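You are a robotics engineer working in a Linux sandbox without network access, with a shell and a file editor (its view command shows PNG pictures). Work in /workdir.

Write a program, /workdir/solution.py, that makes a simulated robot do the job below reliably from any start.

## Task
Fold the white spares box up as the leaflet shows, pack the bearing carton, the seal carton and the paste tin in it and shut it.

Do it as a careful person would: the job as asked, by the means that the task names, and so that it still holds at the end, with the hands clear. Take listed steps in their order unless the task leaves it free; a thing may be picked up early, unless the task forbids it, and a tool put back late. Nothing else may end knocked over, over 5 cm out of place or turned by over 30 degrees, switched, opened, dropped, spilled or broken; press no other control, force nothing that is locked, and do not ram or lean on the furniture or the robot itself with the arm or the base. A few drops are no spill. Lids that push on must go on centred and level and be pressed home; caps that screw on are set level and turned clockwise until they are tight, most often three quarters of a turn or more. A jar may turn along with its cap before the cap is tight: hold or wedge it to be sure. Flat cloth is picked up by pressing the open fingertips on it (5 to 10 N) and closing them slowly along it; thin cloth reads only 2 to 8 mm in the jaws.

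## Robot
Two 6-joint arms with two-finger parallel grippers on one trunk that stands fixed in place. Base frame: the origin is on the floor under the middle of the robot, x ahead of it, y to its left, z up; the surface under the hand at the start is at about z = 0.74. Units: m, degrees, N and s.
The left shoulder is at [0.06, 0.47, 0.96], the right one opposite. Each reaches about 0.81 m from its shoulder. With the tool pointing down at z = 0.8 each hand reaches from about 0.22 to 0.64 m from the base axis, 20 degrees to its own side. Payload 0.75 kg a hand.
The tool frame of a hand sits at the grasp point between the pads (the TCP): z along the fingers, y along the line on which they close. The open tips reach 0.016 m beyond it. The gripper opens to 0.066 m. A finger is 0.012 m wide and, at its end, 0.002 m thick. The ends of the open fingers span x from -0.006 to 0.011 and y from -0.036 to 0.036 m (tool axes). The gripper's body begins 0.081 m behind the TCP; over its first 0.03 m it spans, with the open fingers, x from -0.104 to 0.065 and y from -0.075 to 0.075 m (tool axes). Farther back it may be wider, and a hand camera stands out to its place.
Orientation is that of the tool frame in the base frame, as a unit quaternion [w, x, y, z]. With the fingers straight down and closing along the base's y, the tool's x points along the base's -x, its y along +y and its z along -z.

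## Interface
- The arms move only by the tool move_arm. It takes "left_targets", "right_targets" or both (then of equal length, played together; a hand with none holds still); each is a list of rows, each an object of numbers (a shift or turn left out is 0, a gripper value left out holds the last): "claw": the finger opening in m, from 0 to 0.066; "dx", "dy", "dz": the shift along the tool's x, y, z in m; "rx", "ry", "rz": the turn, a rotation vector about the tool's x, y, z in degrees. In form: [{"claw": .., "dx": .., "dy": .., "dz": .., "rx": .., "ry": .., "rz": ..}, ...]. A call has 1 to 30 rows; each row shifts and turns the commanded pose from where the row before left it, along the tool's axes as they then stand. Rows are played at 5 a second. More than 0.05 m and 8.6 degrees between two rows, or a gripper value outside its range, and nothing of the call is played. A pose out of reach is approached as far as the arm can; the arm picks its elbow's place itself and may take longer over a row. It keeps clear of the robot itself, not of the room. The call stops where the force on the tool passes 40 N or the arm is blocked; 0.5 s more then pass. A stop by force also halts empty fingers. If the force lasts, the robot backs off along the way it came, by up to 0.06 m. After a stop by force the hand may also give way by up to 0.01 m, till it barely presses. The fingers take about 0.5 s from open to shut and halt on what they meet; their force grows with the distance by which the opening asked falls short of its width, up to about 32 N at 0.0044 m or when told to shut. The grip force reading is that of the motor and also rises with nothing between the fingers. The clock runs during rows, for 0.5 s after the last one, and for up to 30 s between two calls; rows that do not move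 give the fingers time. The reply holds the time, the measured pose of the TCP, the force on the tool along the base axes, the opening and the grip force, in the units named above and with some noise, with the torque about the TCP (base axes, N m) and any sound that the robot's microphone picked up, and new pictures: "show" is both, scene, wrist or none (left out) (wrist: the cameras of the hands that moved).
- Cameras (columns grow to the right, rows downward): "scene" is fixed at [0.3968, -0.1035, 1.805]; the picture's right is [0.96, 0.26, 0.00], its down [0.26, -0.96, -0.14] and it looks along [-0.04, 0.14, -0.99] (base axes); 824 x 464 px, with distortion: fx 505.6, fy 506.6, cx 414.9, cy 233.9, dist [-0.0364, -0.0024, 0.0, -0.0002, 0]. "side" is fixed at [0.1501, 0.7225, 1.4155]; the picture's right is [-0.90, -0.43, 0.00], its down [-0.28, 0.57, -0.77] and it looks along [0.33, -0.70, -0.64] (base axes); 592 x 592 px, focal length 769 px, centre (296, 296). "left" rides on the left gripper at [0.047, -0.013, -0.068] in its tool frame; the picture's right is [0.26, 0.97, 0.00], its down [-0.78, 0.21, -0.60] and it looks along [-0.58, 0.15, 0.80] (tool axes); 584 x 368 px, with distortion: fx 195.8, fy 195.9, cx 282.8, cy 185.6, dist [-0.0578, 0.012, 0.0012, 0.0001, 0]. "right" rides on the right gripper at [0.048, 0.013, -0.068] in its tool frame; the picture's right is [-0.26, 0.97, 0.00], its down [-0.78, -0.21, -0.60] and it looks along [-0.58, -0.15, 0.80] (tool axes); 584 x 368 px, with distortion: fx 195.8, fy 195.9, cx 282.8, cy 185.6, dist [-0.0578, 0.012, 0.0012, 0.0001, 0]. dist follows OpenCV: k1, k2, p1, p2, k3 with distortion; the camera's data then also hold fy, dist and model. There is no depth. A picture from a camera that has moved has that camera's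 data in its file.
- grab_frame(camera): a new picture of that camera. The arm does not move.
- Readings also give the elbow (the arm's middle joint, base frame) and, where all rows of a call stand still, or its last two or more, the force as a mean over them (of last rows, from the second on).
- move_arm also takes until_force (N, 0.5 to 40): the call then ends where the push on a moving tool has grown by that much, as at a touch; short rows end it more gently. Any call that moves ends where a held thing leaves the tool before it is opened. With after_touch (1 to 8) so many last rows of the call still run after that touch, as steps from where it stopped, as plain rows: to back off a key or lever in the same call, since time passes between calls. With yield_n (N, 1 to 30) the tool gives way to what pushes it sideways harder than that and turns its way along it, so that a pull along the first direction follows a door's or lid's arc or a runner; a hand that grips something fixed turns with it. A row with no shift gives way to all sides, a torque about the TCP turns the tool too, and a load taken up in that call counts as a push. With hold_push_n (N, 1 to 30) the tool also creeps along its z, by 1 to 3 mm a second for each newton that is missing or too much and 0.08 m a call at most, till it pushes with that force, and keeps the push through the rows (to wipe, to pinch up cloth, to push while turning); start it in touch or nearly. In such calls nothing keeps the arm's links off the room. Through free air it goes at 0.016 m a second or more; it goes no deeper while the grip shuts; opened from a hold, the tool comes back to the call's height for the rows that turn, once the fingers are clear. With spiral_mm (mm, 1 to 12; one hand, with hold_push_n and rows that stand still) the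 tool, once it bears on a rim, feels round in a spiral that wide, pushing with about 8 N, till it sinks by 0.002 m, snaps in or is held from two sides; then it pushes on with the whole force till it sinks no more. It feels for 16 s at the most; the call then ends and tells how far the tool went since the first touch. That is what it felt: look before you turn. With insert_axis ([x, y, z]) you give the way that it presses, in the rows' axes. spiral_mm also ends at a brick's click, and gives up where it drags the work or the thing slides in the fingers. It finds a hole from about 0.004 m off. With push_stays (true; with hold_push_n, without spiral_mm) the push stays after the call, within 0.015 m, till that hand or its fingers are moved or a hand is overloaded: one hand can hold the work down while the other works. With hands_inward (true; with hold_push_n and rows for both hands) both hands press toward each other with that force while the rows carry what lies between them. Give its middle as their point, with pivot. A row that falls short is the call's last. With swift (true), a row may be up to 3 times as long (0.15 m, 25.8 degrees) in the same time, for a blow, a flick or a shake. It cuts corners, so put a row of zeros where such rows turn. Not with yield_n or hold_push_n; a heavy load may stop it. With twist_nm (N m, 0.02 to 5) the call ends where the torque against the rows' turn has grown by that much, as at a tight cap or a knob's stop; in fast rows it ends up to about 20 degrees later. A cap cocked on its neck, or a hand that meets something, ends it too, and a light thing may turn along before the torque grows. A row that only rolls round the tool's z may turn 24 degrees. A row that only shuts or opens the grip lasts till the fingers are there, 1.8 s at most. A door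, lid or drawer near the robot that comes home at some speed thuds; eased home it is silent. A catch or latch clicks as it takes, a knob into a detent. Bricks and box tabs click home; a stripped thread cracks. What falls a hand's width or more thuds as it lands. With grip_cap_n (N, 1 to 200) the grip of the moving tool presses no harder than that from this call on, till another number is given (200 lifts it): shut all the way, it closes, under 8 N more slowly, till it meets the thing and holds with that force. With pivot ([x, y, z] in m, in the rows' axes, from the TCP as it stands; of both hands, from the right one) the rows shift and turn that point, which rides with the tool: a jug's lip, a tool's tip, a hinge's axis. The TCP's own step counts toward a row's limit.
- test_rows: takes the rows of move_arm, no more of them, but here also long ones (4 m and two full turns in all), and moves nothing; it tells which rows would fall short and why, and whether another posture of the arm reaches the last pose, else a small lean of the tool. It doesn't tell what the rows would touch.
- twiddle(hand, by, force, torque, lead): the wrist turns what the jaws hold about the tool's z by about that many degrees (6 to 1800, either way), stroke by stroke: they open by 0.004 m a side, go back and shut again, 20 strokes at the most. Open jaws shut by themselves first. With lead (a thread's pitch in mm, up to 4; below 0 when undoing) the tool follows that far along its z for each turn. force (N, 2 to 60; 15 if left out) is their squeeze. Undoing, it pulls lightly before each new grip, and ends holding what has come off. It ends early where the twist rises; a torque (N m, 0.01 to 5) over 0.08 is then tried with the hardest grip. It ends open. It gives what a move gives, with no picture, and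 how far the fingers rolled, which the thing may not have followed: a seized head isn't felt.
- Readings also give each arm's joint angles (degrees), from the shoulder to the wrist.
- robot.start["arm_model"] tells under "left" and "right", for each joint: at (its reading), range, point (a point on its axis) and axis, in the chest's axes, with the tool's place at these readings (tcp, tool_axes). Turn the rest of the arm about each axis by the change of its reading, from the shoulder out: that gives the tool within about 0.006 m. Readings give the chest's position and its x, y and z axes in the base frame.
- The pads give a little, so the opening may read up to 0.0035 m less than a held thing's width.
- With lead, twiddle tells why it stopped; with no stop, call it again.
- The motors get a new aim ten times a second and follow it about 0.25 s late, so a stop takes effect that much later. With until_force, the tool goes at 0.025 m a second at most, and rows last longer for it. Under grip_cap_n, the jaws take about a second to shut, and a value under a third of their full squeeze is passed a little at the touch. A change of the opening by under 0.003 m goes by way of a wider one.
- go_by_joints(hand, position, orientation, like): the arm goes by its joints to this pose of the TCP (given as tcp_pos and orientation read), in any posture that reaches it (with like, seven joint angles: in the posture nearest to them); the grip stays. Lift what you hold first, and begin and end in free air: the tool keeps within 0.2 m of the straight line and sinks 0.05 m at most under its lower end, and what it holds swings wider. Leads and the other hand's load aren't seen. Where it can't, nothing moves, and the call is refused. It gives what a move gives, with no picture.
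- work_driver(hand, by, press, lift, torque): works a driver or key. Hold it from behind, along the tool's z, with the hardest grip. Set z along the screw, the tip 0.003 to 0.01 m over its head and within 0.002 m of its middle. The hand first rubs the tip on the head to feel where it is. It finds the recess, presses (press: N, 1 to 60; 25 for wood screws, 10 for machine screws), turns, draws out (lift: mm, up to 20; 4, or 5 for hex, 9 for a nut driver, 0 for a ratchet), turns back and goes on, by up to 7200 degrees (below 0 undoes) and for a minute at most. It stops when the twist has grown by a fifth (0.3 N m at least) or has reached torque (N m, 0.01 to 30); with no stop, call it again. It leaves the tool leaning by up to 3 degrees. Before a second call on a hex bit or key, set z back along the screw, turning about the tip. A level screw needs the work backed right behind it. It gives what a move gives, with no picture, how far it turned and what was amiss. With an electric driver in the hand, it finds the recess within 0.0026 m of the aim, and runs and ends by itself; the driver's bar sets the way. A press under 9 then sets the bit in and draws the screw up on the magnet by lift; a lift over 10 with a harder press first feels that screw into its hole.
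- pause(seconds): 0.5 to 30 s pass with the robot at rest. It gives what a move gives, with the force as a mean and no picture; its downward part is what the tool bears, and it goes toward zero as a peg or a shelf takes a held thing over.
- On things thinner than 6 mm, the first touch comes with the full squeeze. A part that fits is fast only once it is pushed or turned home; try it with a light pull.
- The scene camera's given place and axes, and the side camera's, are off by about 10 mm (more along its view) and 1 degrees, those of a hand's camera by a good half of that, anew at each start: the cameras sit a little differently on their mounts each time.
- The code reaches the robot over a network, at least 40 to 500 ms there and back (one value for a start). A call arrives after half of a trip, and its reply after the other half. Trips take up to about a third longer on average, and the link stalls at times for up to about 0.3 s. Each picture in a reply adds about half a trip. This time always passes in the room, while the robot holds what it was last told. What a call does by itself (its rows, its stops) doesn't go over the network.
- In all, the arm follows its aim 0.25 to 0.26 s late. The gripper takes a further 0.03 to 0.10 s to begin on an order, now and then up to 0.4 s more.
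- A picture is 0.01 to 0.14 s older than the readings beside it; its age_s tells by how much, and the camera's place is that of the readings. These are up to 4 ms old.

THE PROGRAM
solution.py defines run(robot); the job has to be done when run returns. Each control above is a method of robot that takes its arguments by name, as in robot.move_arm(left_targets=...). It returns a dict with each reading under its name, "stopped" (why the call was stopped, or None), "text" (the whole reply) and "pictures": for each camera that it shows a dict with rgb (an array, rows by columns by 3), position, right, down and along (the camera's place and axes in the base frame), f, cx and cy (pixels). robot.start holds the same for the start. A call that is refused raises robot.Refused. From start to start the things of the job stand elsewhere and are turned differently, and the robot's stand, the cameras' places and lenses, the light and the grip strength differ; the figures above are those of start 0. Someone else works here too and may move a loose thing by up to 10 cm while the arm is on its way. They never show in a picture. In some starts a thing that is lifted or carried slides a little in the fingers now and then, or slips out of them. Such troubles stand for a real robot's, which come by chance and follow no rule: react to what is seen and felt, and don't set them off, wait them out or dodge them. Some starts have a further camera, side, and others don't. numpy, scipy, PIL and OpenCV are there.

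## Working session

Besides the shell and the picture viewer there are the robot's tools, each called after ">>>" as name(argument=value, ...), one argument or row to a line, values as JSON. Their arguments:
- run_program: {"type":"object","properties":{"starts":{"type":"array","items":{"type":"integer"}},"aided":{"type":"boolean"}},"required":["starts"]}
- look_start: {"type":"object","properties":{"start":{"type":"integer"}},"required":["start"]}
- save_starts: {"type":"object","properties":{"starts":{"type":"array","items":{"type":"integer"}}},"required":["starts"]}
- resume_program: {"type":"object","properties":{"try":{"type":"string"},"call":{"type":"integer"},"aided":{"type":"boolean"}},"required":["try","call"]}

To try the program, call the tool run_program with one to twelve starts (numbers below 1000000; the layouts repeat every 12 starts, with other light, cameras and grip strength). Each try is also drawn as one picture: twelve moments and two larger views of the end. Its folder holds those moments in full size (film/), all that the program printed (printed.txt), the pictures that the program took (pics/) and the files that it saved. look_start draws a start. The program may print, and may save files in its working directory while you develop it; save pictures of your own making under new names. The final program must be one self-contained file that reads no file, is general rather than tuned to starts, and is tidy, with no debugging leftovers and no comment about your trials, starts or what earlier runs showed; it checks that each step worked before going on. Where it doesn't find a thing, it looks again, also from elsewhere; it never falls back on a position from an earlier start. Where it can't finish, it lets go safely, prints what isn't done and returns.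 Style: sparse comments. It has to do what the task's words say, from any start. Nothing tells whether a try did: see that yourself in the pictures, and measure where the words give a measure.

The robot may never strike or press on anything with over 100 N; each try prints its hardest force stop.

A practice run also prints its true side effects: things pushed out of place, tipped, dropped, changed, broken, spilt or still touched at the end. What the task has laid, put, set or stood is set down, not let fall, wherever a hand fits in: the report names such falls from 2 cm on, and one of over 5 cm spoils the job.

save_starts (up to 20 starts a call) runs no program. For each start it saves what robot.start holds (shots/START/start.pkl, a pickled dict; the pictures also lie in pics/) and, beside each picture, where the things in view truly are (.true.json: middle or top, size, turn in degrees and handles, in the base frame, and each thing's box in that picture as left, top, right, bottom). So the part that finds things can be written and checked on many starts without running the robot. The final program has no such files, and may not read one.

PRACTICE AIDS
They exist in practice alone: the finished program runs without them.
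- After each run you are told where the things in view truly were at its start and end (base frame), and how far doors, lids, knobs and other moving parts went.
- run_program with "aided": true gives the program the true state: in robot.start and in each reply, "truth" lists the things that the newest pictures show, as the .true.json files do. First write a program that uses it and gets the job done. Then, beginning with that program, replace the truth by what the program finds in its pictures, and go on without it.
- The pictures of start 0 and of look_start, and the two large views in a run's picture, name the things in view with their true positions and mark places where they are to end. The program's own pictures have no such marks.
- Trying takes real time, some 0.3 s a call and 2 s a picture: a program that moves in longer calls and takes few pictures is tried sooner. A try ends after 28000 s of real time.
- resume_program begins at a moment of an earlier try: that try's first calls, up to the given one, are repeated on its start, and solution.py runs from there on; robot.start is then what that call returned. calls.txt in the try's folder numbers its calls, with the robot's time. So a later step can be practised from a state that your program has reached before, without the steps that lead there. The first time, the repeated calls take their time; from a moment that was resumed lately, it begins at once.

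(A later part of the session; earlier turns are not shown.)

>>> run_program(
  starts=[104,116,128,140,152,164,119,131,143,155],
  aided=true,
)

```text
start 104: the program ran to its end; ended at 2556 s after 1319 calls; force stops 2, the hardest at 47 N; side effects: none; picture: runs/056_start104/film.png
truly, at the start (base frame, m): white spares box middle [0.392, -0.271, 0.741], turned 146.0 degrees; bearing carton middle [0.469, 0.014, 0.749], turned -126.0 degrees; white spares box inside top [0.391, -0.273, 0.743], turned 146.0 degrees; seal carton middle [0.519, -0.046, 0.749], turned -6.0 degrees; paste tin middle [0.382, -0.023, 0.749], turned 176.0 degrees; box leaflet middle [0.504, -0.549, 0.873], turned -131.0 degrees; white spares box left side middle [0.485, -0.334, 0.741], turned to 0.0 degrees (shut 90.0, open 0.0); white spares box left back ear middle [0.425, -0.422, 0.741], turned to 0.0 degrees (shut 90.0, open 0.0); white spares box back wall middle [0.332, -0.36, 0.741], turned to -0.0 degrees (shut 90.0, open 0.0); white spares box left front ear middle [0.545, -0.245, 0.741], turned to -0.0 degrees (shut 90.0, open 0.0); white spares box left lid wing middle [0.358, -0.504, 0.741], turned to 0.0 degrees (shut 90.0, open 0.0); white spares box lid middle [0.275, -0.445, 0.741], turned to 0.0 degrees (shut 90.0, open 0.0); white spares box front wall middle [0.452, -0.182, 0.741], turned to -0.0 degrees (shut 90.0, open 0.0); white spares box wall top middle [0.468, -0.158, 0.741], turned to -0.0 degrees (shut 90.0, open 0.0); white spares box right side middle [0.299, -0.209, 0.741], turned to 0.0 degrees (shut 90.0, open 0.0); white spares box right back ear middle [0.24, -0.297, 0.741], turned to 0.0 degrees (shut 90.0, open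 0.0)
truly, at the end (base frame, m): white spares box middle [0.419, -0.115, 0.741], turned 170.0 degrees; bearing carton middle [0.464, -0.105, 0.752], turned 169.0 degrees; white spares box inside top [0.419, -0.116, 0.743], turned 170.0 degrees; seal carton middle [0.388, -0.087, 0.752], turned -9.0 degrees; paste tin middle [0.411, -0.152, 0.752], turned -39.0 degrees; box leaflet middle [0.583, -0.584, 0.873], turned -140.0 degrees; white spares box back wall middle [0.405, -0.196, 0.767], turned to 87.7 degrees (shut 90.0, open 0.0); white spares box right back ear middle [0.348, -0.182, 0.767], turned to 89.5 degrees (shut 90.0, open 0.0); white spares box left back ear middle [0.463, -0.202, 0.767], turned to 89.5 degrees (shut 90.0, open 0.0); white spares box lid middle [0.418, -0.122, 0.789], turned to 94.7 degrees (shut 90.0, open 0.0); white spares box right lid wing middle [0.338, -0.105, 0.769], turned to 91.4 degrees (shut 90.0, open 0.0); white spares box right side middle [0.334, -0.1, 0.767], turned to 89.7 degrees (shut 90.0, open 0.0); white spares box left lid wing middle [0.498, -0.133, 0.77], turned to 94.2 degrees (shut 90.0, open 0.0); white spares box left side middle [0.504, -0.13, 0.767], turned to 89.7 degrees (shut 90.0, open 0.0)
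truly, parts that move: white spares box left side turns from 90 (shut) to 0 (open) degrees: 0 at the start, 0 to 162 on the way, 89.7 at the end; white spares box left back ear turns from 90 (shut) to 0 (open) degrees: 0 at the start, -78.9 to 166.2 on the way, 89.5 at the end; white spares box back wall turns from 90 (shut) to 0 (open) degrees: -0 at the start, -2.3 to 90.5 on the way, 87.7 at the end; white spares box left front ear turns from 90 (shut) to 0 (open) degrees: -0 at the start, -78.9 to 165.7 on the way, 89.6 at the end; white spares box left lid wing turns from 90 (shut) to 0 (open) degrees: 0 at the start, 0 to 171.6 on the way, 94.2 at the end; white spares box lid turns from 90 (shut) to 0 (open) degrees: 0 at the start, -1.4 to 94.7 on the way, 94.7 at the end; white spares box front wall turns from 90 (shut) to 0 (open) degrees: -0 at the start, -1 to 90.7 on the way, 89.5 at the end; white spares box wall top turns from 90 (shut) to 0 (open) degrees: -0 at the start, -0.5 to 96.2 on the way, 92.6 at the end
DONE n=1319 t=2555 real=2235 cpu=155 Sn90 Sf90 Efn90 Eff90 Ebn90 Ebf90 F90 T93 I87 B88 L95 Wn91 Wf94 K85

start 116: the program ran to its end; ended at 2115 s after 1057 calls; force stops 1, the hardest at 40 N; side effects: none; picture: runs/056_start116/film.png
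truly, at the start (base frame, m): white spares box middle [0.392, -0.271, 0.741], turned 146.0 degrees; bearing carton middle [0.469, 0.014, 0.749], turned -126.0 degrees; white spares box inside top [0.391, -0.273, 0.743], turned 146.0 degrees; seal carton middle [0.519, -0.046, 0.749], turned -6.0 degrees; paste tin middle [0.382, -0.023, 0.749], turned 176.0 degrees; white spares box back wall middle [0.332, -0.36, 0.741], turned to -0.0 degrees (shut 90.0, open 0.0); white spares box right side middle [0.299, -0.209, 0.741], turned to 0.0 degrees (shut 90.0, open 0.0); white spares box left side middle [0.485, -0.334, 0.741], turned to 0.0 degrees (shut 90.0, open 0.0); white spares box front wall middle [0.452, -0.182, 0.741], turned to -0.0 degrees (shut 90.0, open 0.0); white spares box right back ear middle [0.24, -0.297, 0.741], turned to 0.0 degrees (shut 90.0, open 0.0); white spares box left back ear middle [0.425, -0.422, 0.741], turned to 0.0 degrees (shut 90.0, open 0.0); white spares box wall top middle [0.468, -0.158, 0.741], turned to -0.0 degrees (shut 90.0, open 0.0); white spares box right front ear middle [0.359, -0.119, 0.741], turned to -0.0 degrees (shut 90.0, open 0.0); white spares box left front ear middle [0.545, -0.245, 0.741], turned to -0.0 degrees (shut 90.0, open 0.0); white spares box inner wall middle [0.484, -0.135, 0.741], turned to -0.0 degrees (shut 90.0, open 0.0); white spares box lid middle [0.275, -0.445, 0.741], turned to 0.0 degrees (shut 90.0, open 0.0)
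truly, at the end (base frame, m): white spares box middle [0.423, -0.117, 0.742], turned 170.0 degrees; bearing carton middle [0.678, -0.339, 0.749], turned -156.0 degrees; white spares box inside top [0.423, -0.119, 0.743], turned 170.0 degrees; seal carton middle [0.645, -0.261, 0.749], turned 55.0 degrees; paste tin middle [0.632, -0.164, 0.749], turned 89.0 degrees; white spares box lid flap middle [0.375, -0.387, 0.82], turned to 67.5 degrees (shut 90.0, open 0.0); box leaflet middle [0.463, -0.6, 0.873], turned -128.0 degrees; white spares box right lid wing middle [0.308, -0.299, 0.79], turned to 92.3 degrees (shut 90.0, open 0.0); white spares box lid middle [0.387, -0.318, 0.77], turned to 22.2 degrees (shut 90.0, open 0.0); white spares box left lid wing middle [0.468, -0.328, 0.79], turned to 94.1 degrees (shut 90.0, open 0.0); white spares box back wall middle [0.404, -0.223, 0.742], turned to -0.0 degrees (shut 90.0, open 0.0); white spares box right back ear middle [0.352, -0.184, 0.767], turned to 90.5 degrees (shut 90.0, open 0.0); white spares box left back ear middle [0.467, -0.206, 0.767], turned to 87.9 degrees (shut 90.0, open 0.0); white spares box right side middle [0.338, -0.102, 0.767], turned to 89.1 degrees (shut 90.0, open 0.0); white spares box left side middle [0.509, -0.133, 0.767], turned to 89.1 degrees (shut 90.0, open 0.0)
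truly, parts that move: white spares box back wall turns from 90 (shut) to 0 (open) degrees: -0 at the start, -1.4 to 1.9 on the way, -0 at the end; white spares box right side turns from 90 (shut) to 0 (open) degrees: 0 at the start, 0 to 157.8 on the way, 89.1 at the end; white spares box left side turns from 90 (shut) to 0 (open) degrees: 0 at the start, 0 to 160.4 on the way, 89.1 at the end; white spares box front wall turns from 90 (shut) to 0 (open) degrees: -0 at the start, -7.4 to 92 on the way, 89.4 at the end; white spares box right back ear turns from 90 (shut) to 0 (open) degrees: 0 at the start, -67.8 to 163.8 on the way, 90.5 at the end; white spares box left back ear turns from 90 (shut) to 0 (open) degrees: 0 at the start, -74.2 to 165.3 on the way, 87.9 at the end; white spares box wall top turns from 90 (shut) to 0 (open) degrees: -0 at the start, -0.1 to 90.6 on the way, 88.8 at the end; white spares box right front ear turns from 90 (shut) to 0 (open) degrees: -0 at the start, -61.8 to 164.6 on the way, 89.6 at the end
FAILED fold_lid: there is no place where the arms can get at the box n=1057 t=2114 real=1996 cpu=199 Sn89 Sf89 Efn90 Eff90 Ebn90 Ebf88 F89 T89 I90 L22 Wn92 Wf94 K68

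start 128: the program ran to its end; ended at 3024 s after 1575 calls; force stops 3, the hardest at 40 N; side effects: none; picture: runs/056_start128/film.png
truly, at the start (base frame, m): white spares box middle [0.392, -0.271, 0.741], turned 146.0 degrees; bearing carton middle [0.469, 0.014, 0.749], turned -126.0 degrees; white spares box inside top [0.391, -0.273, 0.743], turned 146.0 degrees; seal carton middle [0.519, -0.046, 0.749], turned -6.0 degrees; paste tin middle [0.382, -0.023, 0.749], turned 176.0 degrees; box leaflet middle [0.504, -0.549, 0.873], turned -131.0 degrees; white spares box left side middle [0.485, -0.334, 0.741], turned to 0.0 degrees (shut 90.0, open 0.0); white spares box left back ear middle [0.425, -0.422, 0.741], turned to 0.0 degrees (shut 90.0, open 0.0); white spares box back wall middle [0.332, -0.36, 0.741], turned to -0.0 degrees (shut 90.0, open 0.0); white spares box left front ear middle [0.545, -0.245, 0.741], turned to -0.0 degrees (shut 90.0, open 0.0); white spares box left lid wing middle [0.358, -0.504, 0.741], turned to 0.0 degrees (shut 90.0, open 0.0); white spares box front wall middle [0.452, -0.182, 0.741], turned to -0.0 degrees (shut 90.0, open 0.0); white spares box lid middle [0.275, -0.445, 0.741], turned to 0.0 degrees (shut 90.0, open 0.0); white spares box wall top middle [0.468, -0.158, 0.741], turned to -0.0 degrees (shut 90.0, open 0.0); white spares box right side middle [0.299, -0.209, 0.741], turned to 0.0 degrees (shut 90.0, open 0.0); white spares box right back ear middle [0.24, -0.297, 0.741], turned to 0.0 degrees (shut 90.0, open 0.0)
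truly, at the end (base frame, m): white spares box middle [0.433, -0.09, 0.741], turned 168.0 degrees; bearing carton middle [0.476, -0.08, 0.752], turned 170.0 degrees; white spares box inside top [0.432, -0.091, 0.743], turned 168.0 degrees; seal carton middle [0.401, -0.069, 0.752], turned 168.0 degrees; paste tin middle [0.426, -0.127, 0.752], turned -165.0 degrees; white spares box lid flap middle [0.396, -0.271, 0.903], turned to 74.7 degrees (shut 90.0, open 0.0); box leaflet middle [0.507, -0.551, 0.873], turned -131.0 degrees; white spares box right lid wing middle [0.322, -0.22, 0.832], turned to 89.6 degrees (shut 90.0, open 0.0); white spares box lid middle [0.4, -0.252, 0.821], turned to 51.2 degrees (shut 90.0, open 0.0); push cap middle [-0.081, -0.704, 0.746], turned -135.0 degrees
truly, parts that move: white spares box left side turns from 90 (shut) to 0 (open) degrees: 0 at the start, 0 to 162.2 on the way, 87.4 at the end; white spares box left back ear turns from 90 (shut) to 0 (open) degrees: 0 at the start, -78.8 to 165.7 on the way, 92 at the end; white spares box back wall turns from 90 (shut) to 0 (open) degrees: -0 at the start, -1.3 to 91.3 on the way, 12 at the end; white spares box left front ear turns from 90 (shut) to 0 (open) degrees: -0 at the start, -78.9 to 165.6 on the way, 92 at the end; white spares box left lid wing turns from 90 (shut) to 0 (open) degrees: 0 at the start, 0 to 170.9 on the way, 93 at the end; white spares box front wall turns from 90 (shut) to 0 (open) degrees: -0 at the start, -7.7 to 91 on the way, 49.9 at the end; white spares box lid turns from 90 (shut) to 0 (open) degrees: 0 at the start, -0.3 to 101.6 on the way, 51.2 at the end; white spares box wall top turns from 90 (shut) to 0 (open) degrees: -0 at the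 start, -0.5 to 14.5 on the way, 1 at the end
FAILED close: the box cannot be made out n=1575 t=3023 real=2666 cpu=180 Sn88 Sf87 Efn91 Eff92 Ebn93 Ebf92 F50 I23 B12 L51 Wn90 Wf93 K75

start 140: the program ran to its end; ended at 2476 s after 1241 calls; force stops 0; side effects: none; picture: runs/056_start140/film.png
truly, at the start (base frame, m): white spares box middle [0.392, -0.271, 0.741], turned 146.0 degrees; bearing carton middle [0.469, 0.014, 0.749], turned -126.0 degrees; white spares box inside top [0.391, -0.273, 0.743], turned 146.0 degrees; seal carton middle [0.519, -0.046, 0.749], turned -6.0 degrees; paste tin middle [0.382, -0.023, 0.749], turned 176.0 degrees; white spares box right front ear middle [0.359, -0.119, 0.741], turned to -0.0 degrees (shut 90.0, open 0.0); white spares box inner wall middle [0.484, -0.135, 0.741], turned to -0.0 degrees (shut 90.0, open 0.0); white spares box wall top middle [0.468, -0.158, 0.741], turned to -0.0 degrees (shut 90.0, open 0.0); white spares box front wall middle [0.452, -0.182, 0.741], turned to -0.0 degrees (shut 90.0, open 0.0); white spares box right side middle [0.299, -0.209, 0.741], turned to 0.0 degrees (shut 90.0, open 0.0); white spares box back wall middle [0.332, -0.36, 0.741], turned to -0.0 degrees (shut 90.0, open 0.0); box leaflet middle [0.504, -0.549, 0.873], turned -131.0 degrees; white spares box left back ear middle [0.425, -0.422, 0.741], turned to 0.0 degrees (shut 90.0, open 0.0); white spares box left side middle [0.485, -0.334, 0.741], turned to 0.0 degrees (shut 90.0, open 0.0); white spares box lid middle [0.275, -0.445, 0.741], turned to 0.0 degrees (shut 90.0, open 0.0); white spares box right back ear middle [0.24, -0.297, 0.741], turned to 0.0 degrees (shut 90.0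, open 0.0)
truly, at the end (base frame, m): white spares box middle [0.424, -0.12, 0.741], turned 169.0 degrees; bearing carton middle [0.463, -0.109, 0.752], turned 168.0 degrees; white spares box inside top [0.424, -0.122, 0.743], turned 169.0 degrees; seal carton middle [0.393, -0.093, 0.752], turned -10.0 degrees; paste tin middle [0.418, -0.152, 0.752], turned 162.0 degrees; box leaflet middle [0.509, -0.555, 0.873], turned -131.0 degrees; white spares box back wall middle [0.408, -0.201, 0.767], turned to 88.1 degrees (shut 90.0, open 0.0); white spares box right back ear middle [0.352, -0.185, 0.767], turned to 90.2 degrees (shut 90.0, open 0.0); white spares box left back ear middle [0.466, -0.208, 0.767], turned to 90.2 degrees (shut 90.0, open 0.0); white spares box lid middle [0.423, -0.127, 0.789], turned to 94.3 degrees (shut 90.0, open 0.0); white spares box right lid wing middle [0.345, -0.109, 0.77], turned to 94.8 degrees (shut 90.0, open 0.0); white spares box right side middle [0.339, -0.103, 0.767], turned to 89.7 degrees (shut 90.0, open 0.0); white spares box left lid wing middle [0.502, -0.14, 0.77], turned to 96.3 degrees (shut 90.0, open 0.0); white spares box left side middle [0.509, -0.137, 0.767], turned to 89.7 degrees (shut 90.0, open 0.0)
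truly, parts that move: white spares box right front ear turns from 90 (shut) to 0 (open) degrees: -0 at the start, -72.1 to 166.3 on the way, 89.6 at the end; white spares box inner wall turns from 90 (shut) to 0 (open) degrees: -0 at the start, -0 to 122.5 on the way, 91.9 at the end; white spares box wall top turns from 90 (shut) to 0 (open) degrees: -0 at the start, -0.5 to 89.4 on the way, 87.3 at the end; white spares box front wall turns from 90 (shut) to 0 (open) degrees: -0 at the start, -4.8 to 91.1 on the way, 89.4 at the end; white spares box right side turns from 90 (shut) to 0 (open) degrees: 0 at the start, 0 to 160.8 on the way, 89.7 at the end; white spares box back wall turns from 90 (shut) to 0 (open) degrees: -0 at the start, -2.2 to 90.5 on the way, 88.1 at the end; white spares box left back ear turns from 90 (shut) to 0 (open) degrees: 0 at the start, -75.3 to 166.7 on the way, 90.2 at the end; white spares box left side turns from 90 (shut) to 0 (open) degrees: 0 at the start, 0 to 160.6 on the way, 89.7 at the end
DONE n=1241 t=2475 real=2241 cpu=129 Sn90 Sf90 Efn90 Eff90 Ebn90 Ebf90 F89 T87 I92 B88 L94 Wn95 Wf96 K86

start 152: the program ran to its end; ended at 2157 s after 1139 calls; force stops 0; side effects: none; picture: runs/056_start152/film.png
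truly, at the start (base frame, m): white spares box middle [0.392, -0.271, 0.741], turned 146.0 degrees; bearing carton middle [0.469, 0.014, 0.749], turned -126.0 degrees; white spares box inside top [0.391, -0.273, 0.743], turned 146.0 degrees; seal carton middle [0.519, -0.046, 0.749], turned -6.0 degrees; paste tin middle [0.382, -0.023, 0.749], turned 176.0 degrees; box leaflet middle [0.504, -0.549, 0.873], turned -131.0 degrees; white spares box left side middle [0.485, -0.334, 0.741], turned to 0.0 degrees (shut 90.0, open 0.0); white spares box left back ear middle [0.425, -0.422, 0.741], turned to 0.0 degrees (shut 90.0, open 0.0); white spares box back wall middle [0.332, -0.36, 0.741], turned to -0.0 degrees (shut 90.0, open 0.0); white spares box left front ear middle [0.545, -0.245, 0.741], turned to -0.0 degrees (shut 90.0, open 0.0); white spares box front wall middle [0.452, -0.182, 0.741], turned to -0.0 degrees (shut 90.0, open 0.0); white spares box left lid wing middle [0.358, -0.504, 0.741], turned to 0.0 degrees (shut 90.0, open 0.0); white spares box wall top middle [0.468, -0.158, 0.741], turned to -0.0 degrees (shut 90.0, open 0.0); white spares box lid middle [0.275, -0.445, 0.741], turned to 0.0 degrees (shut 90.0, open 0.0); white spares box right side middle [0.299, -0.209, 0.741], turned to 0.0 degrees (shut 90.0, open 0.0); white spares box right front ear middle [0.359, -0.119, 0.741], turned to -0.0 degrees (shut 90.0, open 0.0)
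truly, at the end (base frame, m): white spares box middle [0.427, -0.108, 0.741], turned 171.0 degrees; bearing carton middle [0.643, -0.259, 0.749], turned 174.0 degrees; white spares box inside top [0.427, -0.109, 0.743], turned 171.0 degrees; seal carton middle [0.694, -0.208, 0.749], turned -6.0 degrees; paste tin middle [0.422, -0.142, 0.752], turned 77.0 degrees; white spares box lid flap middle [0.403, -0.259, 0.934], turned to 63.7 degrees (shut 90.0, open 0.0); white spares box lid middle [0.404, -0.251, 0.846], turned to 33.7 degrees (shut 90.0, open 0.0); box leaflet middle [0.508, -0.552, 0.873], turned -131.0 degrees; white spares box right lid wing middle [0.326, -0.221, 0.855], turned to 90.5 degrees (shut 90.0, open 0.0); white spares box left lid wing middle [0.487, -0.246, 0.855], turned to 93.3 degrees (shut 90.0, open 0.0); white spares box back wall middle [0.411, -0.208, 0.758], turned to 38.6 degrees (shut 90.0, open 0.0); white spares box right back ear middle [0.357, -0.175, 0.767], turned to 91.1 degrees (shut 90.0, open 0.0); white spares box left back ear middle [0.472, -0.194, 0.767], turned to 89.6 degrees (shut 90.0, open 0.0); white spares box right side middle [0.341, -0.094, 0.767], turned to 89.0 degrees (shut 90.0, open 0.0)
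truly, parts that move: white spares box left side turns from 90 (shut) to 0 (open) degrees: 0 at the start, 0 to 161 on the way, 89 at the end; white spares box left back ear turns from 90 (shut) to 0 (open) degrees: 0 at the start, -77.6 to 165.6 on the way, 89.6 at the end; white spares box back wall turns from 90 (shut) to 0 (open) degrees: -0 at the start, -1.9 to 86.3 on the way, 38.6 at the end; white spares box left front ear turns from 90 (shut) to 0 (open) degrees: -0 at the start, -77.7 to 163.6 on the way, 89.6 at the end; white spares box front wall turns from 90 (shut) to 0 (open) degrees: -0 at the start, -4.9 to 91.2 on the way, 89.4 at the end; white spares box left lid wing turns from 90 (shut) to 0 (open) degrees: 0 at the start, 0 to 168.1 on the way, 93.3 at the end; white spares box wall top turns from 90 (shut) to 0 (open) degrees: -0 at the start, -0.5 to 88.1 on the way, 86.4 at the end; white spares box lid turns from 90 (shut) to 0 (open) degrees: 0 at the start, -0.3 to 73.4 on the way, 33.7 at the end
FAILED pack_all: the seal carton is not packed (no arm can take the seal carton there) n=1139 t=2156 real=1910 cpu=139 Sn89 Sf89 Efn90 Eff90 Ebn91 Ebf90 F89 T86 I93 B39 L34 Wn90 Wf93 K64

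start 164: the program ran to its end; ended at 224 s after 147 calls; force stops 0; side effects: none; picture: runs/056_start164/film.png
truly, at the start (base frame, m): white spares box middle [0.392, -0.271, 0.741], turned 146.0 degrees; bearing carton middle [0.469, 0.014, 0.749], turned -126.0 degrees; white spares box inside top [0.391, -0.273, 0.743], turned 146.0 degrees; seal carton middle [0.519, -0.046, 0.749], turned -6.0 degrees; paste tin middle [0.382, -0.023, 0.749], turned 176.0 degrees; white spares box back wall middle [0.332, -0.36, 0.741], turned to -0.0 degrees (shut 90.0, open 0.0); white spares box right side middle [0.299, -0.209, 0.741], turned to 0.0 degrees (shut 90.0, open 0.0); white spares box right back ear middle [0.24, -0.297, 0.741], turned to 0.0 degrees (shut 90.0, open 0.0); white spares box left side middle [0.485, -0.334, 0.741], turned to 0.0 degrees (shut 90.0, open 0.0); white spares box front wall middle [0.452, -0.182, 0.741], turned to -0.0 degrees (shut 90.0, open 0.0); white spares box right front ear middle [0.359, -0.119, 0.741], turned to -0.0 degrees (shut 90.0, open 0.0); white spares box left back ear middle [0.425, -0.422, 0.741], turned to 0.0 degrees (shut 90.0, open 0.0); white spares box wall top middle [0.468, -0.158, 0.741], turned to -0.0 degrees (shut 90.0, open 0.0); white spares box lid middle [0.275, -0.445, 0.741], turned to 0.0 degrees (shut 90.0, open 0.0); white spares box left front ear middle [0.545, -0.245, 0.741], turned to -0.0 degrees (shut 90.0, open 0.0); white spares box inner wall middle [0.484, -0.135, 0.741], turned to -0.0 degrees (shut 90.0, open 0.0)
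truly, at the end (base frame, m): white spares box middle [0.392, -0.271, 0.741], turned 146.0 degrees; bearing carton middle [0.633, -0.22, 0.749], turned 175.0 degrees; white spares box inside top [0.391, -0.273, 0.743], turned 146.0 degrees; seal carton middle [0.631, -0.142, 0.749], turned 24.0 degrees; paste tin middle [0.382, -0.023, 0.749], turned 176.0 degrees; box leaflet middle [0.504, -0.549, 0.873], turned -131.0 degrees; white spares box left lid wing middle [0.358, -0.504, 0.741], turned to 0.0 degrees (shut 90.0, open 0.0); white spares box lid middle [0.275, -0.445, 0.741], turned to 0.0 degrees (shut 90.0, open 0.0); white spares box back wall middle [0.332, -0.36, 0.741], turned to -0.0 degrees (shut 90.0, open 0.0); white spares box left back ear middle [0.425, -0.422, 0.741], turned to 0.0 degrees (shut 90.0, open 0.0); white spares box lid flap middle [0.221, -0.526, 0.741], turned to 0.0 degrees (shut 90.0, open 0.0); white spares box right lid wing middle [0.189, -0.391, 0.741], turned to 0.0 degrees (shut 90.0, open 0.0); white spares box right back ear middle [0.24, -0.297, 0.741], turned to 0.0 degrees (shut 90.0, open 0.0); white spares box left side middle [0.485, -0.334, 0.741], turned to 0.0 degrees (shut 90.0, open 0.0); white spares box right side middle [0.299, -0.209, 0.741], turned to 0.0 degrees (shut 90.0, open 0.0); white spares box front wall middle [0.452, -0.182, 0.741], turned to -0.0 degrees (shut 90.0, open 0.0)
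truly, parts that move: white spares box back wall turns from 90 (shut) to 0 (open) degrees: -0 at the start, -0 to -0 on the way, -0 at the end; white spares box right side turns from 90 (shut) to 0 (open) degrees: 0 at the start, 0 to 0 on the way, 0 at the end; white spares box right back ear turns from 90 (shut) to 0 (open) degrees: 0 at the start, 0 to 0 on the way, 0 at the end; white spares box left side turns from 90 (shut) to 0 (open) degrees: 0 at the start, 0 to 0 on the way, 0 at the end; white spares box front wall turns from 90 (shut) to 0 (open) degrees: -0 at the start, -0 to -0 on the way, -0 at the end; white spares box right front ear turns from 90 (shut) to 0 (open) degrees: -0 at the start, -0 to -0 on the way, -0 at the end; white spares box left back ear turns from 90 (shut) to 0 (open) degrees: 0 at the start, 0 to 0 on the way, 0 at the end; white spares box wall top turns from 90 (shut) to 0 (open) degrees: -0 at the start, -0 to -0 on the way, -0 at the end
FAILED fold_sides: the paste tin is in the way (no arm can take the paste tin there) n=147 t=224 real=189 cpu=23

start 119: the program ran to its end; ended at 1468 s after 703 calls; force stops 0; side effects: none; picture: runs/056_start119/film.png
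truly, at the start (base frame, m): white spares box middle [0.415, -0.267, 0.741], turned 136.0 degrees; bearing carton middle [0.502, 0.026, 0.749], turned -152.0 degrees; white spares box inside top [0.414, -0.268, 0.743], turned 136.0 degrees; seal carton middle [0.371, -0.051, 0.749], turned -148.0 degrees; paste tin middle [0.639, -0.153, 0.749], turned 106.0 degrees; white spares box back wall middle [0.34, -0.343, 0.741], turned to -0.0 degrees (shut 90.0, open 0.0); white spares box right back ear middle [0.26, -0.264, 0.741], turned to 0.0 degrees (shut 90.0, open 0.0); white spares box lid middle [0.269, -0.416, 0.741], turned to 0.0 degrees (shut 90.0, open 0.0); white spares box left back ear middle [0.42, -0.421, 0.741], turned to 0.0 degrees (shut 90.0, open 0.0); white spares box right side middle [0.335, -0.188, 0.741], turned to 0.0 degrees (shut 90.0, open 0.0); white spares box right lid wing middle [0.194, -0.347, 0.741], turned to 0.0 degrees (shut 90.0, open 0.0); white spares box left side middle [0.495, -0.345, 0.741], turned to 0.0 degrees (shut 90.0, open 0.0); white spares box left lid wing middle [0.339, -0.49, 0.741], turned to 0.0 degrees (shut 90.0, open 0.0); white spares box front wall middle [0.49, -0.19, 0.741], turned to -0.0 degrees (shut 90.0, open 0.0); white spares box lid flap middle [0.2, -0.486, 0.741], turned to 0.0 degrees (shut 90.0, open 0.0); white spares box right front ear middle [0.41, -0.111, 0.741], turned to -0.0 degrees (shut 90.0, open 0.0)
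truly, at the end (base frame, m): white spares box middle [0.377, -0.203, 0.742], turned 153.0 degrees; bearing carton middle [0.307, -0.607, 0.749], turned -122.0 degrees; white spares box inside top [0.376, -0.205, 0.743], turned 153.0 degrees; seal carton middle [0.405, -0.559, 0.749], turned -149.0 degrees; paste tin middle [0.639, -0.153, 0.749], turned 106.0 degrees; white spares box left lid wing middle [0.371, -0.439, 0.742], turned to 0.1 degrees (shut 90.0, open 0.0); white spares box lid middle [0.282, -0.39, 0.741], turned to 0.0 degrees (shut 90.0, open 0.0); white spares box left back ear middle [0.394, -0.299, 0.768], turned to 90.7 degrees (shut 90.0, open 0.0); white spares box lid flap middle [0.238, -0.476, 0.742], turned to 0.0 degrees (shut 90.0, open 0.0); white spares box back wall middle [0.328, -0.299, 0.741], turned to 0.0 degrees (shut 90.0, open 0.0); white spares box right back ear middle [0.29, -0.246, 0.767], turned to 91.9 degrees (shut 90.0, open 0.0); white spares box right lid wing middle [0.19, -0.346, 0.742], turned to 0.1 degrees (shut 90.0, open 0.0); white spares box left side middle [0.455, -0.243, 0.767], turned to 88.5 degrees (shut 90.0, open 0.0); box leaflet middle [0.644, -0.479, 0.873], turned -117.0 degrees; white spares box right side middle [0.3, -0.164, 0.767], turned to 89.1 degrees (shut 90.0, open 0.0); white spares box left front ear middle [0.464, -0.16, 0.768], turned to 90.6 degrees (shut 90.0, open 0.0)
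truly, parts that move: white spares box back wall turns from 90 (shut) to 0 (open) degrees: -0 at the start, -1.3 to 1.5 on the way, 0 at the end; white spares box right back ear turns from 90 (shut) to 0 (open) degrees: 0 at the start, -68.8 to 165.3 on the way, 91.9 at the end; white spares box lid turns from 90 (shut) to 0 (open) degrees: 0 at the start, -0.3 to 0.2 on the way, 0 at the end; white spares box left back ear turns from 90 (shut) to 0 (open) degrees: 0 at the start, -78.9 to 165.9 on the way, 90.7 at the end; white spares box right side turns from 90 (shut) to 0 (open) degrees: 0 at the start, 0 to 158.1 on the way, 89.1 at the end; white spares box right lid wing turns from 90 (shut) to 0 (open) degrees: 0 at the start, 0 to 0.1 on the way, 0.1 at the end; white spares box left side turns from 90 (shut) to 0 (open) degrees: 0 at the start, 0 to 161.8 on the way, 88.5 at the end; white spares box left lid wing turns from 90 (shut) to 0 (open) degrees: 0 at the start, 0 to 0.2 on the way, 0.1 at the end
FAILED fold_front: the inner wall is flat (no arm can get at the inner) n=703 t=1467 real=1121 cpu=73 Sn89 Sf88 Efn90 Eff91 Ebn92 Ebf91 T4

start 131: the program ran to its end; ended at 2750 s after 1318 calls; force stops 0; side effects: none; picture: runs/056_start131/film.png
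truly, at the start (base frame, m): white spares box middle [0.415, -0.267, 0.741], turned 136.0 degrees; bearing carton middle [0.502, 0.026, 0.749], turned -152.0 degrees; white spares box inside top [0.414, -0.268, 0.743], turned 136.0 degrees; seal carton middle [0.371, -0.051, 0.749], turned -148.0 degrees; paste tin middle [0.639, -0.154, 0.749], turned 106.0 degrees; white spares box right front ear middle [0.41, -0.112, 0.741], turned to -0.0 degrees (shut 90.0, open 0.0); white spares box back wall middle [0.34, -0.343, 0.741], turned to -0.0 degrees (shut 90.0, open 0.0); white spares box right side middle [0.335, -0.188, 0.741], turned to 0.0 degrees (shut 90.0, open 0.0); white spares box right back ear middle [0.26, -0.265, 0.741], turned to 0.0 degrees (shut 90.0, open 0.0); white spares box left side middle [0.495, -0.345, 0.741], turned to 0.0 degrees (shut 90.0, open 0.0); white spares box left back ear middle [0.42, -0.421, 0.741], turned to 0.0 degrees (shut 90.0, open 0.0); white spares box lid middle [0.268, -0.416, 0.741], turned to 0.0 degrees (shut 90.0, open 0.0); white spares box front wall middle [0.49, -0.19, 0.741], turned to -0.0 degrees (shut 90.0, open 0.0); white spares box inner wall middle [0.53, -0.149, 0.741], turned to -0.0 degrees (shut 90.0, open 0.0); white spares box wall top middle [0.51, -0.17, 0.741], turned to -0.0 degrees (shut 90.0, open 0.0); white spares box right lid wing middle [0.194, -0.347, 0.741], turned to 0.0 degrees (shut 90.0, open 0.0)
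truly, at the end (base frame, m): white spares box middle [0.423, -0.116, 0.741], turned 170.0 degrees; bearing carton middle [0.466, -0.106, 0.752], turned 170.0 degrees; white spares box inside top [0.423, -0.117, 0.743], turned 170.0 degrees; seal carton middle [0.392, -0.092, 0.752], turned -11.0 degrees; paste tin middle [0.418, -0.15, 0.752], turned -24.0 degrees; box leaflet middle [0.644, -0.479, 0.873], turned -117.0 degrees; white spares box back wall middle [0.409, -0.197, 0.767], turned to 87.7 degrees (shut 90.0, open 0.0); white spares box right back ear middle [0.353, -0.183, 0.767], turned to 90.3 degrees (shut 90.0, open 0.0); white spares box left back ear middle [0.467, -0.202, 0.767], turned to 90.3 degrees (shut 90.0, open 0.0); white spares box lid middle [0.422, -0.123, 0.789], turned to 94.7 degrees (shut 90.0, open 0.0); white spares box right lid wing middle [0.342, -0.106, 0.769], turned to 90.9 degrees (shut 90.0, open 0.0); white spares box right side middle [0.338, -0.101, 0.767], turned to 90.2 degrees (shut 90.0, open 0.0); white spares box left lid wing middle [0.503, -0.134, 0.769], turned to 91.2 degrees (shut 90.0, open 0.0); white spares box left side middle [0.508, -0.13, 0.767], turned to 89.7 degrees (shut 90.0, open 0.0)
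truly, parts that move: white spares box right front ear turns from 90 (shut) to 0 (open) degrees: -0 at the start, -60.8 to 164.4 on the way, 89.6 at the end; white spares box back wall turns from 90 (shut) to 0 (open) degrees: -0 at the start, -1.3 to 90.5 on the way, 87.7 at the end; white spares box right side turns from 90 (shut) to 0 (open) degrees: 0 at the start, 0 to 158.1 on the way, 90.2 at the end; white spares box right back ear turns from 90 (shut) to 0 (open) degrees: 0 at the start, -68.7 to 165.2 on the way, 90.3 at the end; white spares box left side turns from 90 (shut) to 0 (open) degrees: 0 at the start, 0 to 160.7 on the way, 89.7 at the end; white spares box left back ear turns from 90 (shut) to 0 (open) degrees: 0 at the start, -76.8 to 166 on the way, 90.3 at the end; white spares box lid turns from 90 (shut) to 0 (open) degrees: 0 at the start, -0.4 to 94.7 on the way, 94.7 at the end; white spares box front wall turns from 90 (shut) to 0 (open) degrees: -0 at the start, -7.2 to 90.6 on the way, 89.4 at the end
DONE n=1318 t=2749 real=2324 cpu=134 Sn90 Sf90 Efn90 Eff90 Ebn90 Ebf90 F89 T90 I89 B88 L95 Wn91 Wf91 K85

start 143: the program ran to its end; ended at 2588 s after 1304 calls; force stops 0; side effects: none; picture: runs/056_start143/film.png
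truly, at the start (base frame, m): white spares box middle [0.415, -0.267, 0.741], turned 136.0 degrees; bearing carton middle [0.502, 0.026, 0.749], turned -152.0 degrees; white spares box inside top [0.414, -0.268, 0.743], turned 136.0 degrees; seal carton middle [0.371, -0.051, 0.749], turned -148.0 degrees; paste tin middle [0.639, -0.154, 0.749], turned 106.0 degrees; white spares box right front ear middle [0.41, -0.112, 0.741], turned to -0.0 degrees (shut 90.0, open 0.0); white spares box right side middle [0.335, -0.188, 0.741], turned to 0.0 degrees (shut 90.0, open 0.0); white spares box left back ear middle [0.42, -0.421, 0.741], turned to 0.0 degrees (shut 90.0, open 0.0); white spares box left side middle [0.495, -0.345, 0.741], turned to 0.0 degrees (shut 90.0, open 0.0); white spares box back wall middle [0.34, -0.343, 0.741], turned to -0.0 degrees (shut 90.0, open 0.0); box leaflet middle [0.644, -0.479, 0.873], turned -117.0 degrees; white spares box left lid wing middle [0.339, -0.49, 0.741], turned to 0.0 degrees (shut 90.0, open 0.0); white spares box lid middle [0.268, -0.416, 0.741], turned to 0.0 degrees (shut 90.0, open 0.0); white spares box right back ear middle [0.26, -0.265, 0.741], turned to 0.0 degrees (shut 90.0, open 0.0); white spares box front wall middle [0.49, -0.19, 0.741], turned to -0.0 degrees (shut 90.0, open 0.0); white spares box wall top middle [0.51, -0.17, 0.741], turned to -0.0 degrees (shut 90.0, open 0.0)
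truly, at the end (base frame, m): white spares box middle [0.43, -0.119, 0.741], turned 169.0 degrees; bearing carton middle [0.47, -0.11, 0.752], turned 168.0 degrees; white spares box inside top [0.429, -0.121, 0.743], turned 169.0 degrees; seal carton middle [0.396, -0.094, 0.752], turned 168.0 degrees; paste tin middle [0.421, -0.159, 0.752], turned -117.0 degrees; white spares box back wall middle [0.413, -0.2, 0.767], turned to 87.9 degrees (shut 90.0, open 0.0); box leaflet middle [0.644, -0.479, 0.873], turned -117.0 degrees; white spares box right back ear middle [0.357, -0.185, 0.767], turned to 89.7 degrees (shut 90.0, open 0.0); white spares box left back ear middle [0.471, -0.208, 0.767], turned to 90.2 degrees (shut 90.0, open 0.0); white spares box lid middle [0.428, -0.126, 0.789], turned to 94.6 degrees (shut 90.0, open 0.0); white spares box right lid wing middle [0.349, -0.108, 0.769], turned to 92.0 degrees (shut 90.0, open 0.0); white spares box right side middle [0.345, -0.102, 0.767], turned to 90.0 degrees (shut 90.0, open 0.0); white spares box left lid wing middle [0.508, -0.14, 0.769], turned to 92.2 degrees (shut 90.0, open 0.0); white spares box left side middle [0.515, -0.137, 0.767], turned to 89.7 degrees (shut 90.0, open 0.0)
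truly, parts that move: white spares box right front ear turns from 90 (shut) to 0 (open) degrees: -0 at the start, -60.8 to 165.3 on the way, 89.6 at the end; white spares box right side turns from 90 (shut) to 0 (open) degrees: 0 at the start, 0 to 158 on the way, 90 at the end; white spares box left back ear turns from 90 (shut) to 0 (open) degrees: 0 at the start, -77.1 to 166.6 on the way, 90.2 at the end; white spares box left side turns from 90 (shut) to 0 (open) degrees: 0 at the start, 0 to 160.8 on the way, 89.7 at the end; white spares box back wall turns from 90 (shut) to 0 (open) degrees: -0 at the start, -1.4 to 90.5 on the way, 87.9 at the end; white spares box left lid wing turns from 90 (shut) to 0 (open) degrees: 0 at the start, 0 to 167.4 on the way, 92.2 at the end; white spares box lid turns from 90 (shut) to 0 (open) degrees: 0 at the start, -0.3 to 94.6 on the way, 94.6 at the end; white spares box right back ear turns from 90 (shut) to 0 (open) degrees: 0 at the start, -68.3 to 165.1 on the way, 89.7 at the end
DONE n=1304 t=2587 real=2240 cpu=140 Sn90 Sf90 Efn90 Eff90 Ebn90 Ebf90 F90 T85 I94 B88 L95 Wn92 Wf92 K85

start 155: the program ran to its end; ended at 2362 s after 1232 calls; force stops 0; side effects: none; picture: runs/056_start155/film.png
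truly, at the start (base frame, m): white spares box middle [0.415, -0.267, 0.741], turned 136.0 degrees; bearing carton middle [0.502, 0.026, 0.749], turned -152.0 degrees; white spares box inside top [0.414, -0.268, 0.743], turned 136.0 degrees; seal carton middle [0.371, -0.051, 0.749], turned -148.0 degrees; paste tin middle [0.639, -0.154, 0.749], turned 106.0 degrees; white spares box left back ear middle [0.42, -0.421, 0.741], turned to 0.0 degrees (shut 90.0, open 0.0); white spares box back wall middle [0.34, -0.343, 0.741], turned to -0.0 degrees (shut 90.0, open 0.0); white spares box left side middle [0.495, -0.345, 0.741], turned to 0.0 degrees (shut 90.0, open 0.0); white spares box left lid wing middle [0.339, -0.49, 0.741], turned to 0.0 degrees (shut 90.0, open 0.0); white spares box lid middle [0.268, -0.416, 0.741], turned to 0.0 degrees (shut 90.0, open 0.0); white spares box right back ear middle [0.26, -0.265, 0.741], turned to 0.0 degrees (shut 90.0, open 0.0); box leaflet middle [0.644, -0.479, 0.873], turned -117.0 degrees; white spares box right side middle [0.335, -0.188, 0.741], turned to 0.0 degrees (shut 90.0, open 0.0); white spares box right lid wing middle [0.194, -0.347, 0.741], turned to 0.0 degrees (shut 90.0, open 0.0); white spares box left front ear middle [0.57, -0.269, 0.741], turned to -0.0 degrees (shut 90.0, open 0.0); white spares box front wall middle [0.49, -0.19, 0.741], turned to -0.0 degrees (shut 90.0, open 0.0)
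truly, at the end (base frame, m): white spares box middle [0.424, -0.125, 0.741], turned 168.0 degrees; bearing carton middle [0.472, -0.114, 0.752], turned 167.0 degrees; white spares box inside top [0.424, -0.126, 0.743], turned 168.0 degrees; seal carton middle [0.392, -0.097, 0.752], turned -12.0 degrees; paste tin middle [0.419, -0.156, 0.752], turned 34.0 degrees; white spares box back wall middle [0.407, -0.205, 0.767], turned to 87.7 degrees (shut 90.0, open 0.0); white spares box right back ear middle [0.351, -0.189, 0.766], turned to 89.6 degrees (shut 90.0, open 0.0); box leaflet middle [0.644, -0.479, 0.873], turned -117.0 degrees; white spares box left back ear middle [0.464, -0.214, 0.767], turned to 89.6 degrees (shut 90.0, open 0.0); white spares box lid middle [0.423, -0.132, 0.789], turned to 94.8 degrees (shut 90.0, open 0.0); white spares box right lid wing middle [0.343, -0.111, 0.769], turned to 90.3 degrees (shut 90.0, open 0.0); white spares box right side middle [0.34, -0.106, 0.767], turned to 91.3 degrees (shut 90.0, open 0.0); white spares box left lid wing middle [0.503, -0.147, 0.769], turned to 92.1 degrees (shut 90.0, open 0.0); white spares box left side middle [0.509, -0.143, 0.767], turned to 89.7 degrees (shut 90.0, open 0.0)
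truly, parts that move: white spares box left back ear turns from 90 (shut) to 0 (open) degrees: 0 at the start, -77.6 to 165 on the way, 89.6 at the end; white spares box back wall turns from 90 (shut) to 0 (open) degrees: -0 at the start, -1.3 to 90.5 on the way, 87.7 at the end; white spares box left side turns from 90 (shut) to 0 (open) degrees: 0 at the start, 0 to 161 on the way, 89.7 at the end; white spares box left lid wing turns from 90 (shut) to 0 (open) degrees: 0 at the start, 0 to 171.5 on the way, 92.1 at the end; white spares box lid turns from 90 (shut) to 0 (open) degrees: 0 at the start, -0.4 to 94.8 on the way, 94.8 at the end; white spares box right back ear turns from 90 (shut) to 0 (open) degrees: 0 at the start, -68.8 to 164.5 on the way, 89.6 at the end; white spares box right side turns from 90 (shut) to 0 (open) degrees: 0 at the start, 0 to 158.1 on the way, 91.3 at the end; white spares box right lid wing turns from 90 (shut) to 0 (open) degrees: 0 at the start, 0 to 163.2 on the way, 90.3 at the end
DONE n=1232 t=2361 real=2165 cpu=127 Sn91 Sf90 Efn90 Eff90 Ebn90 Ebf90 F90 T86 I93 B88 L95 Wn90 Wf92 K85
```

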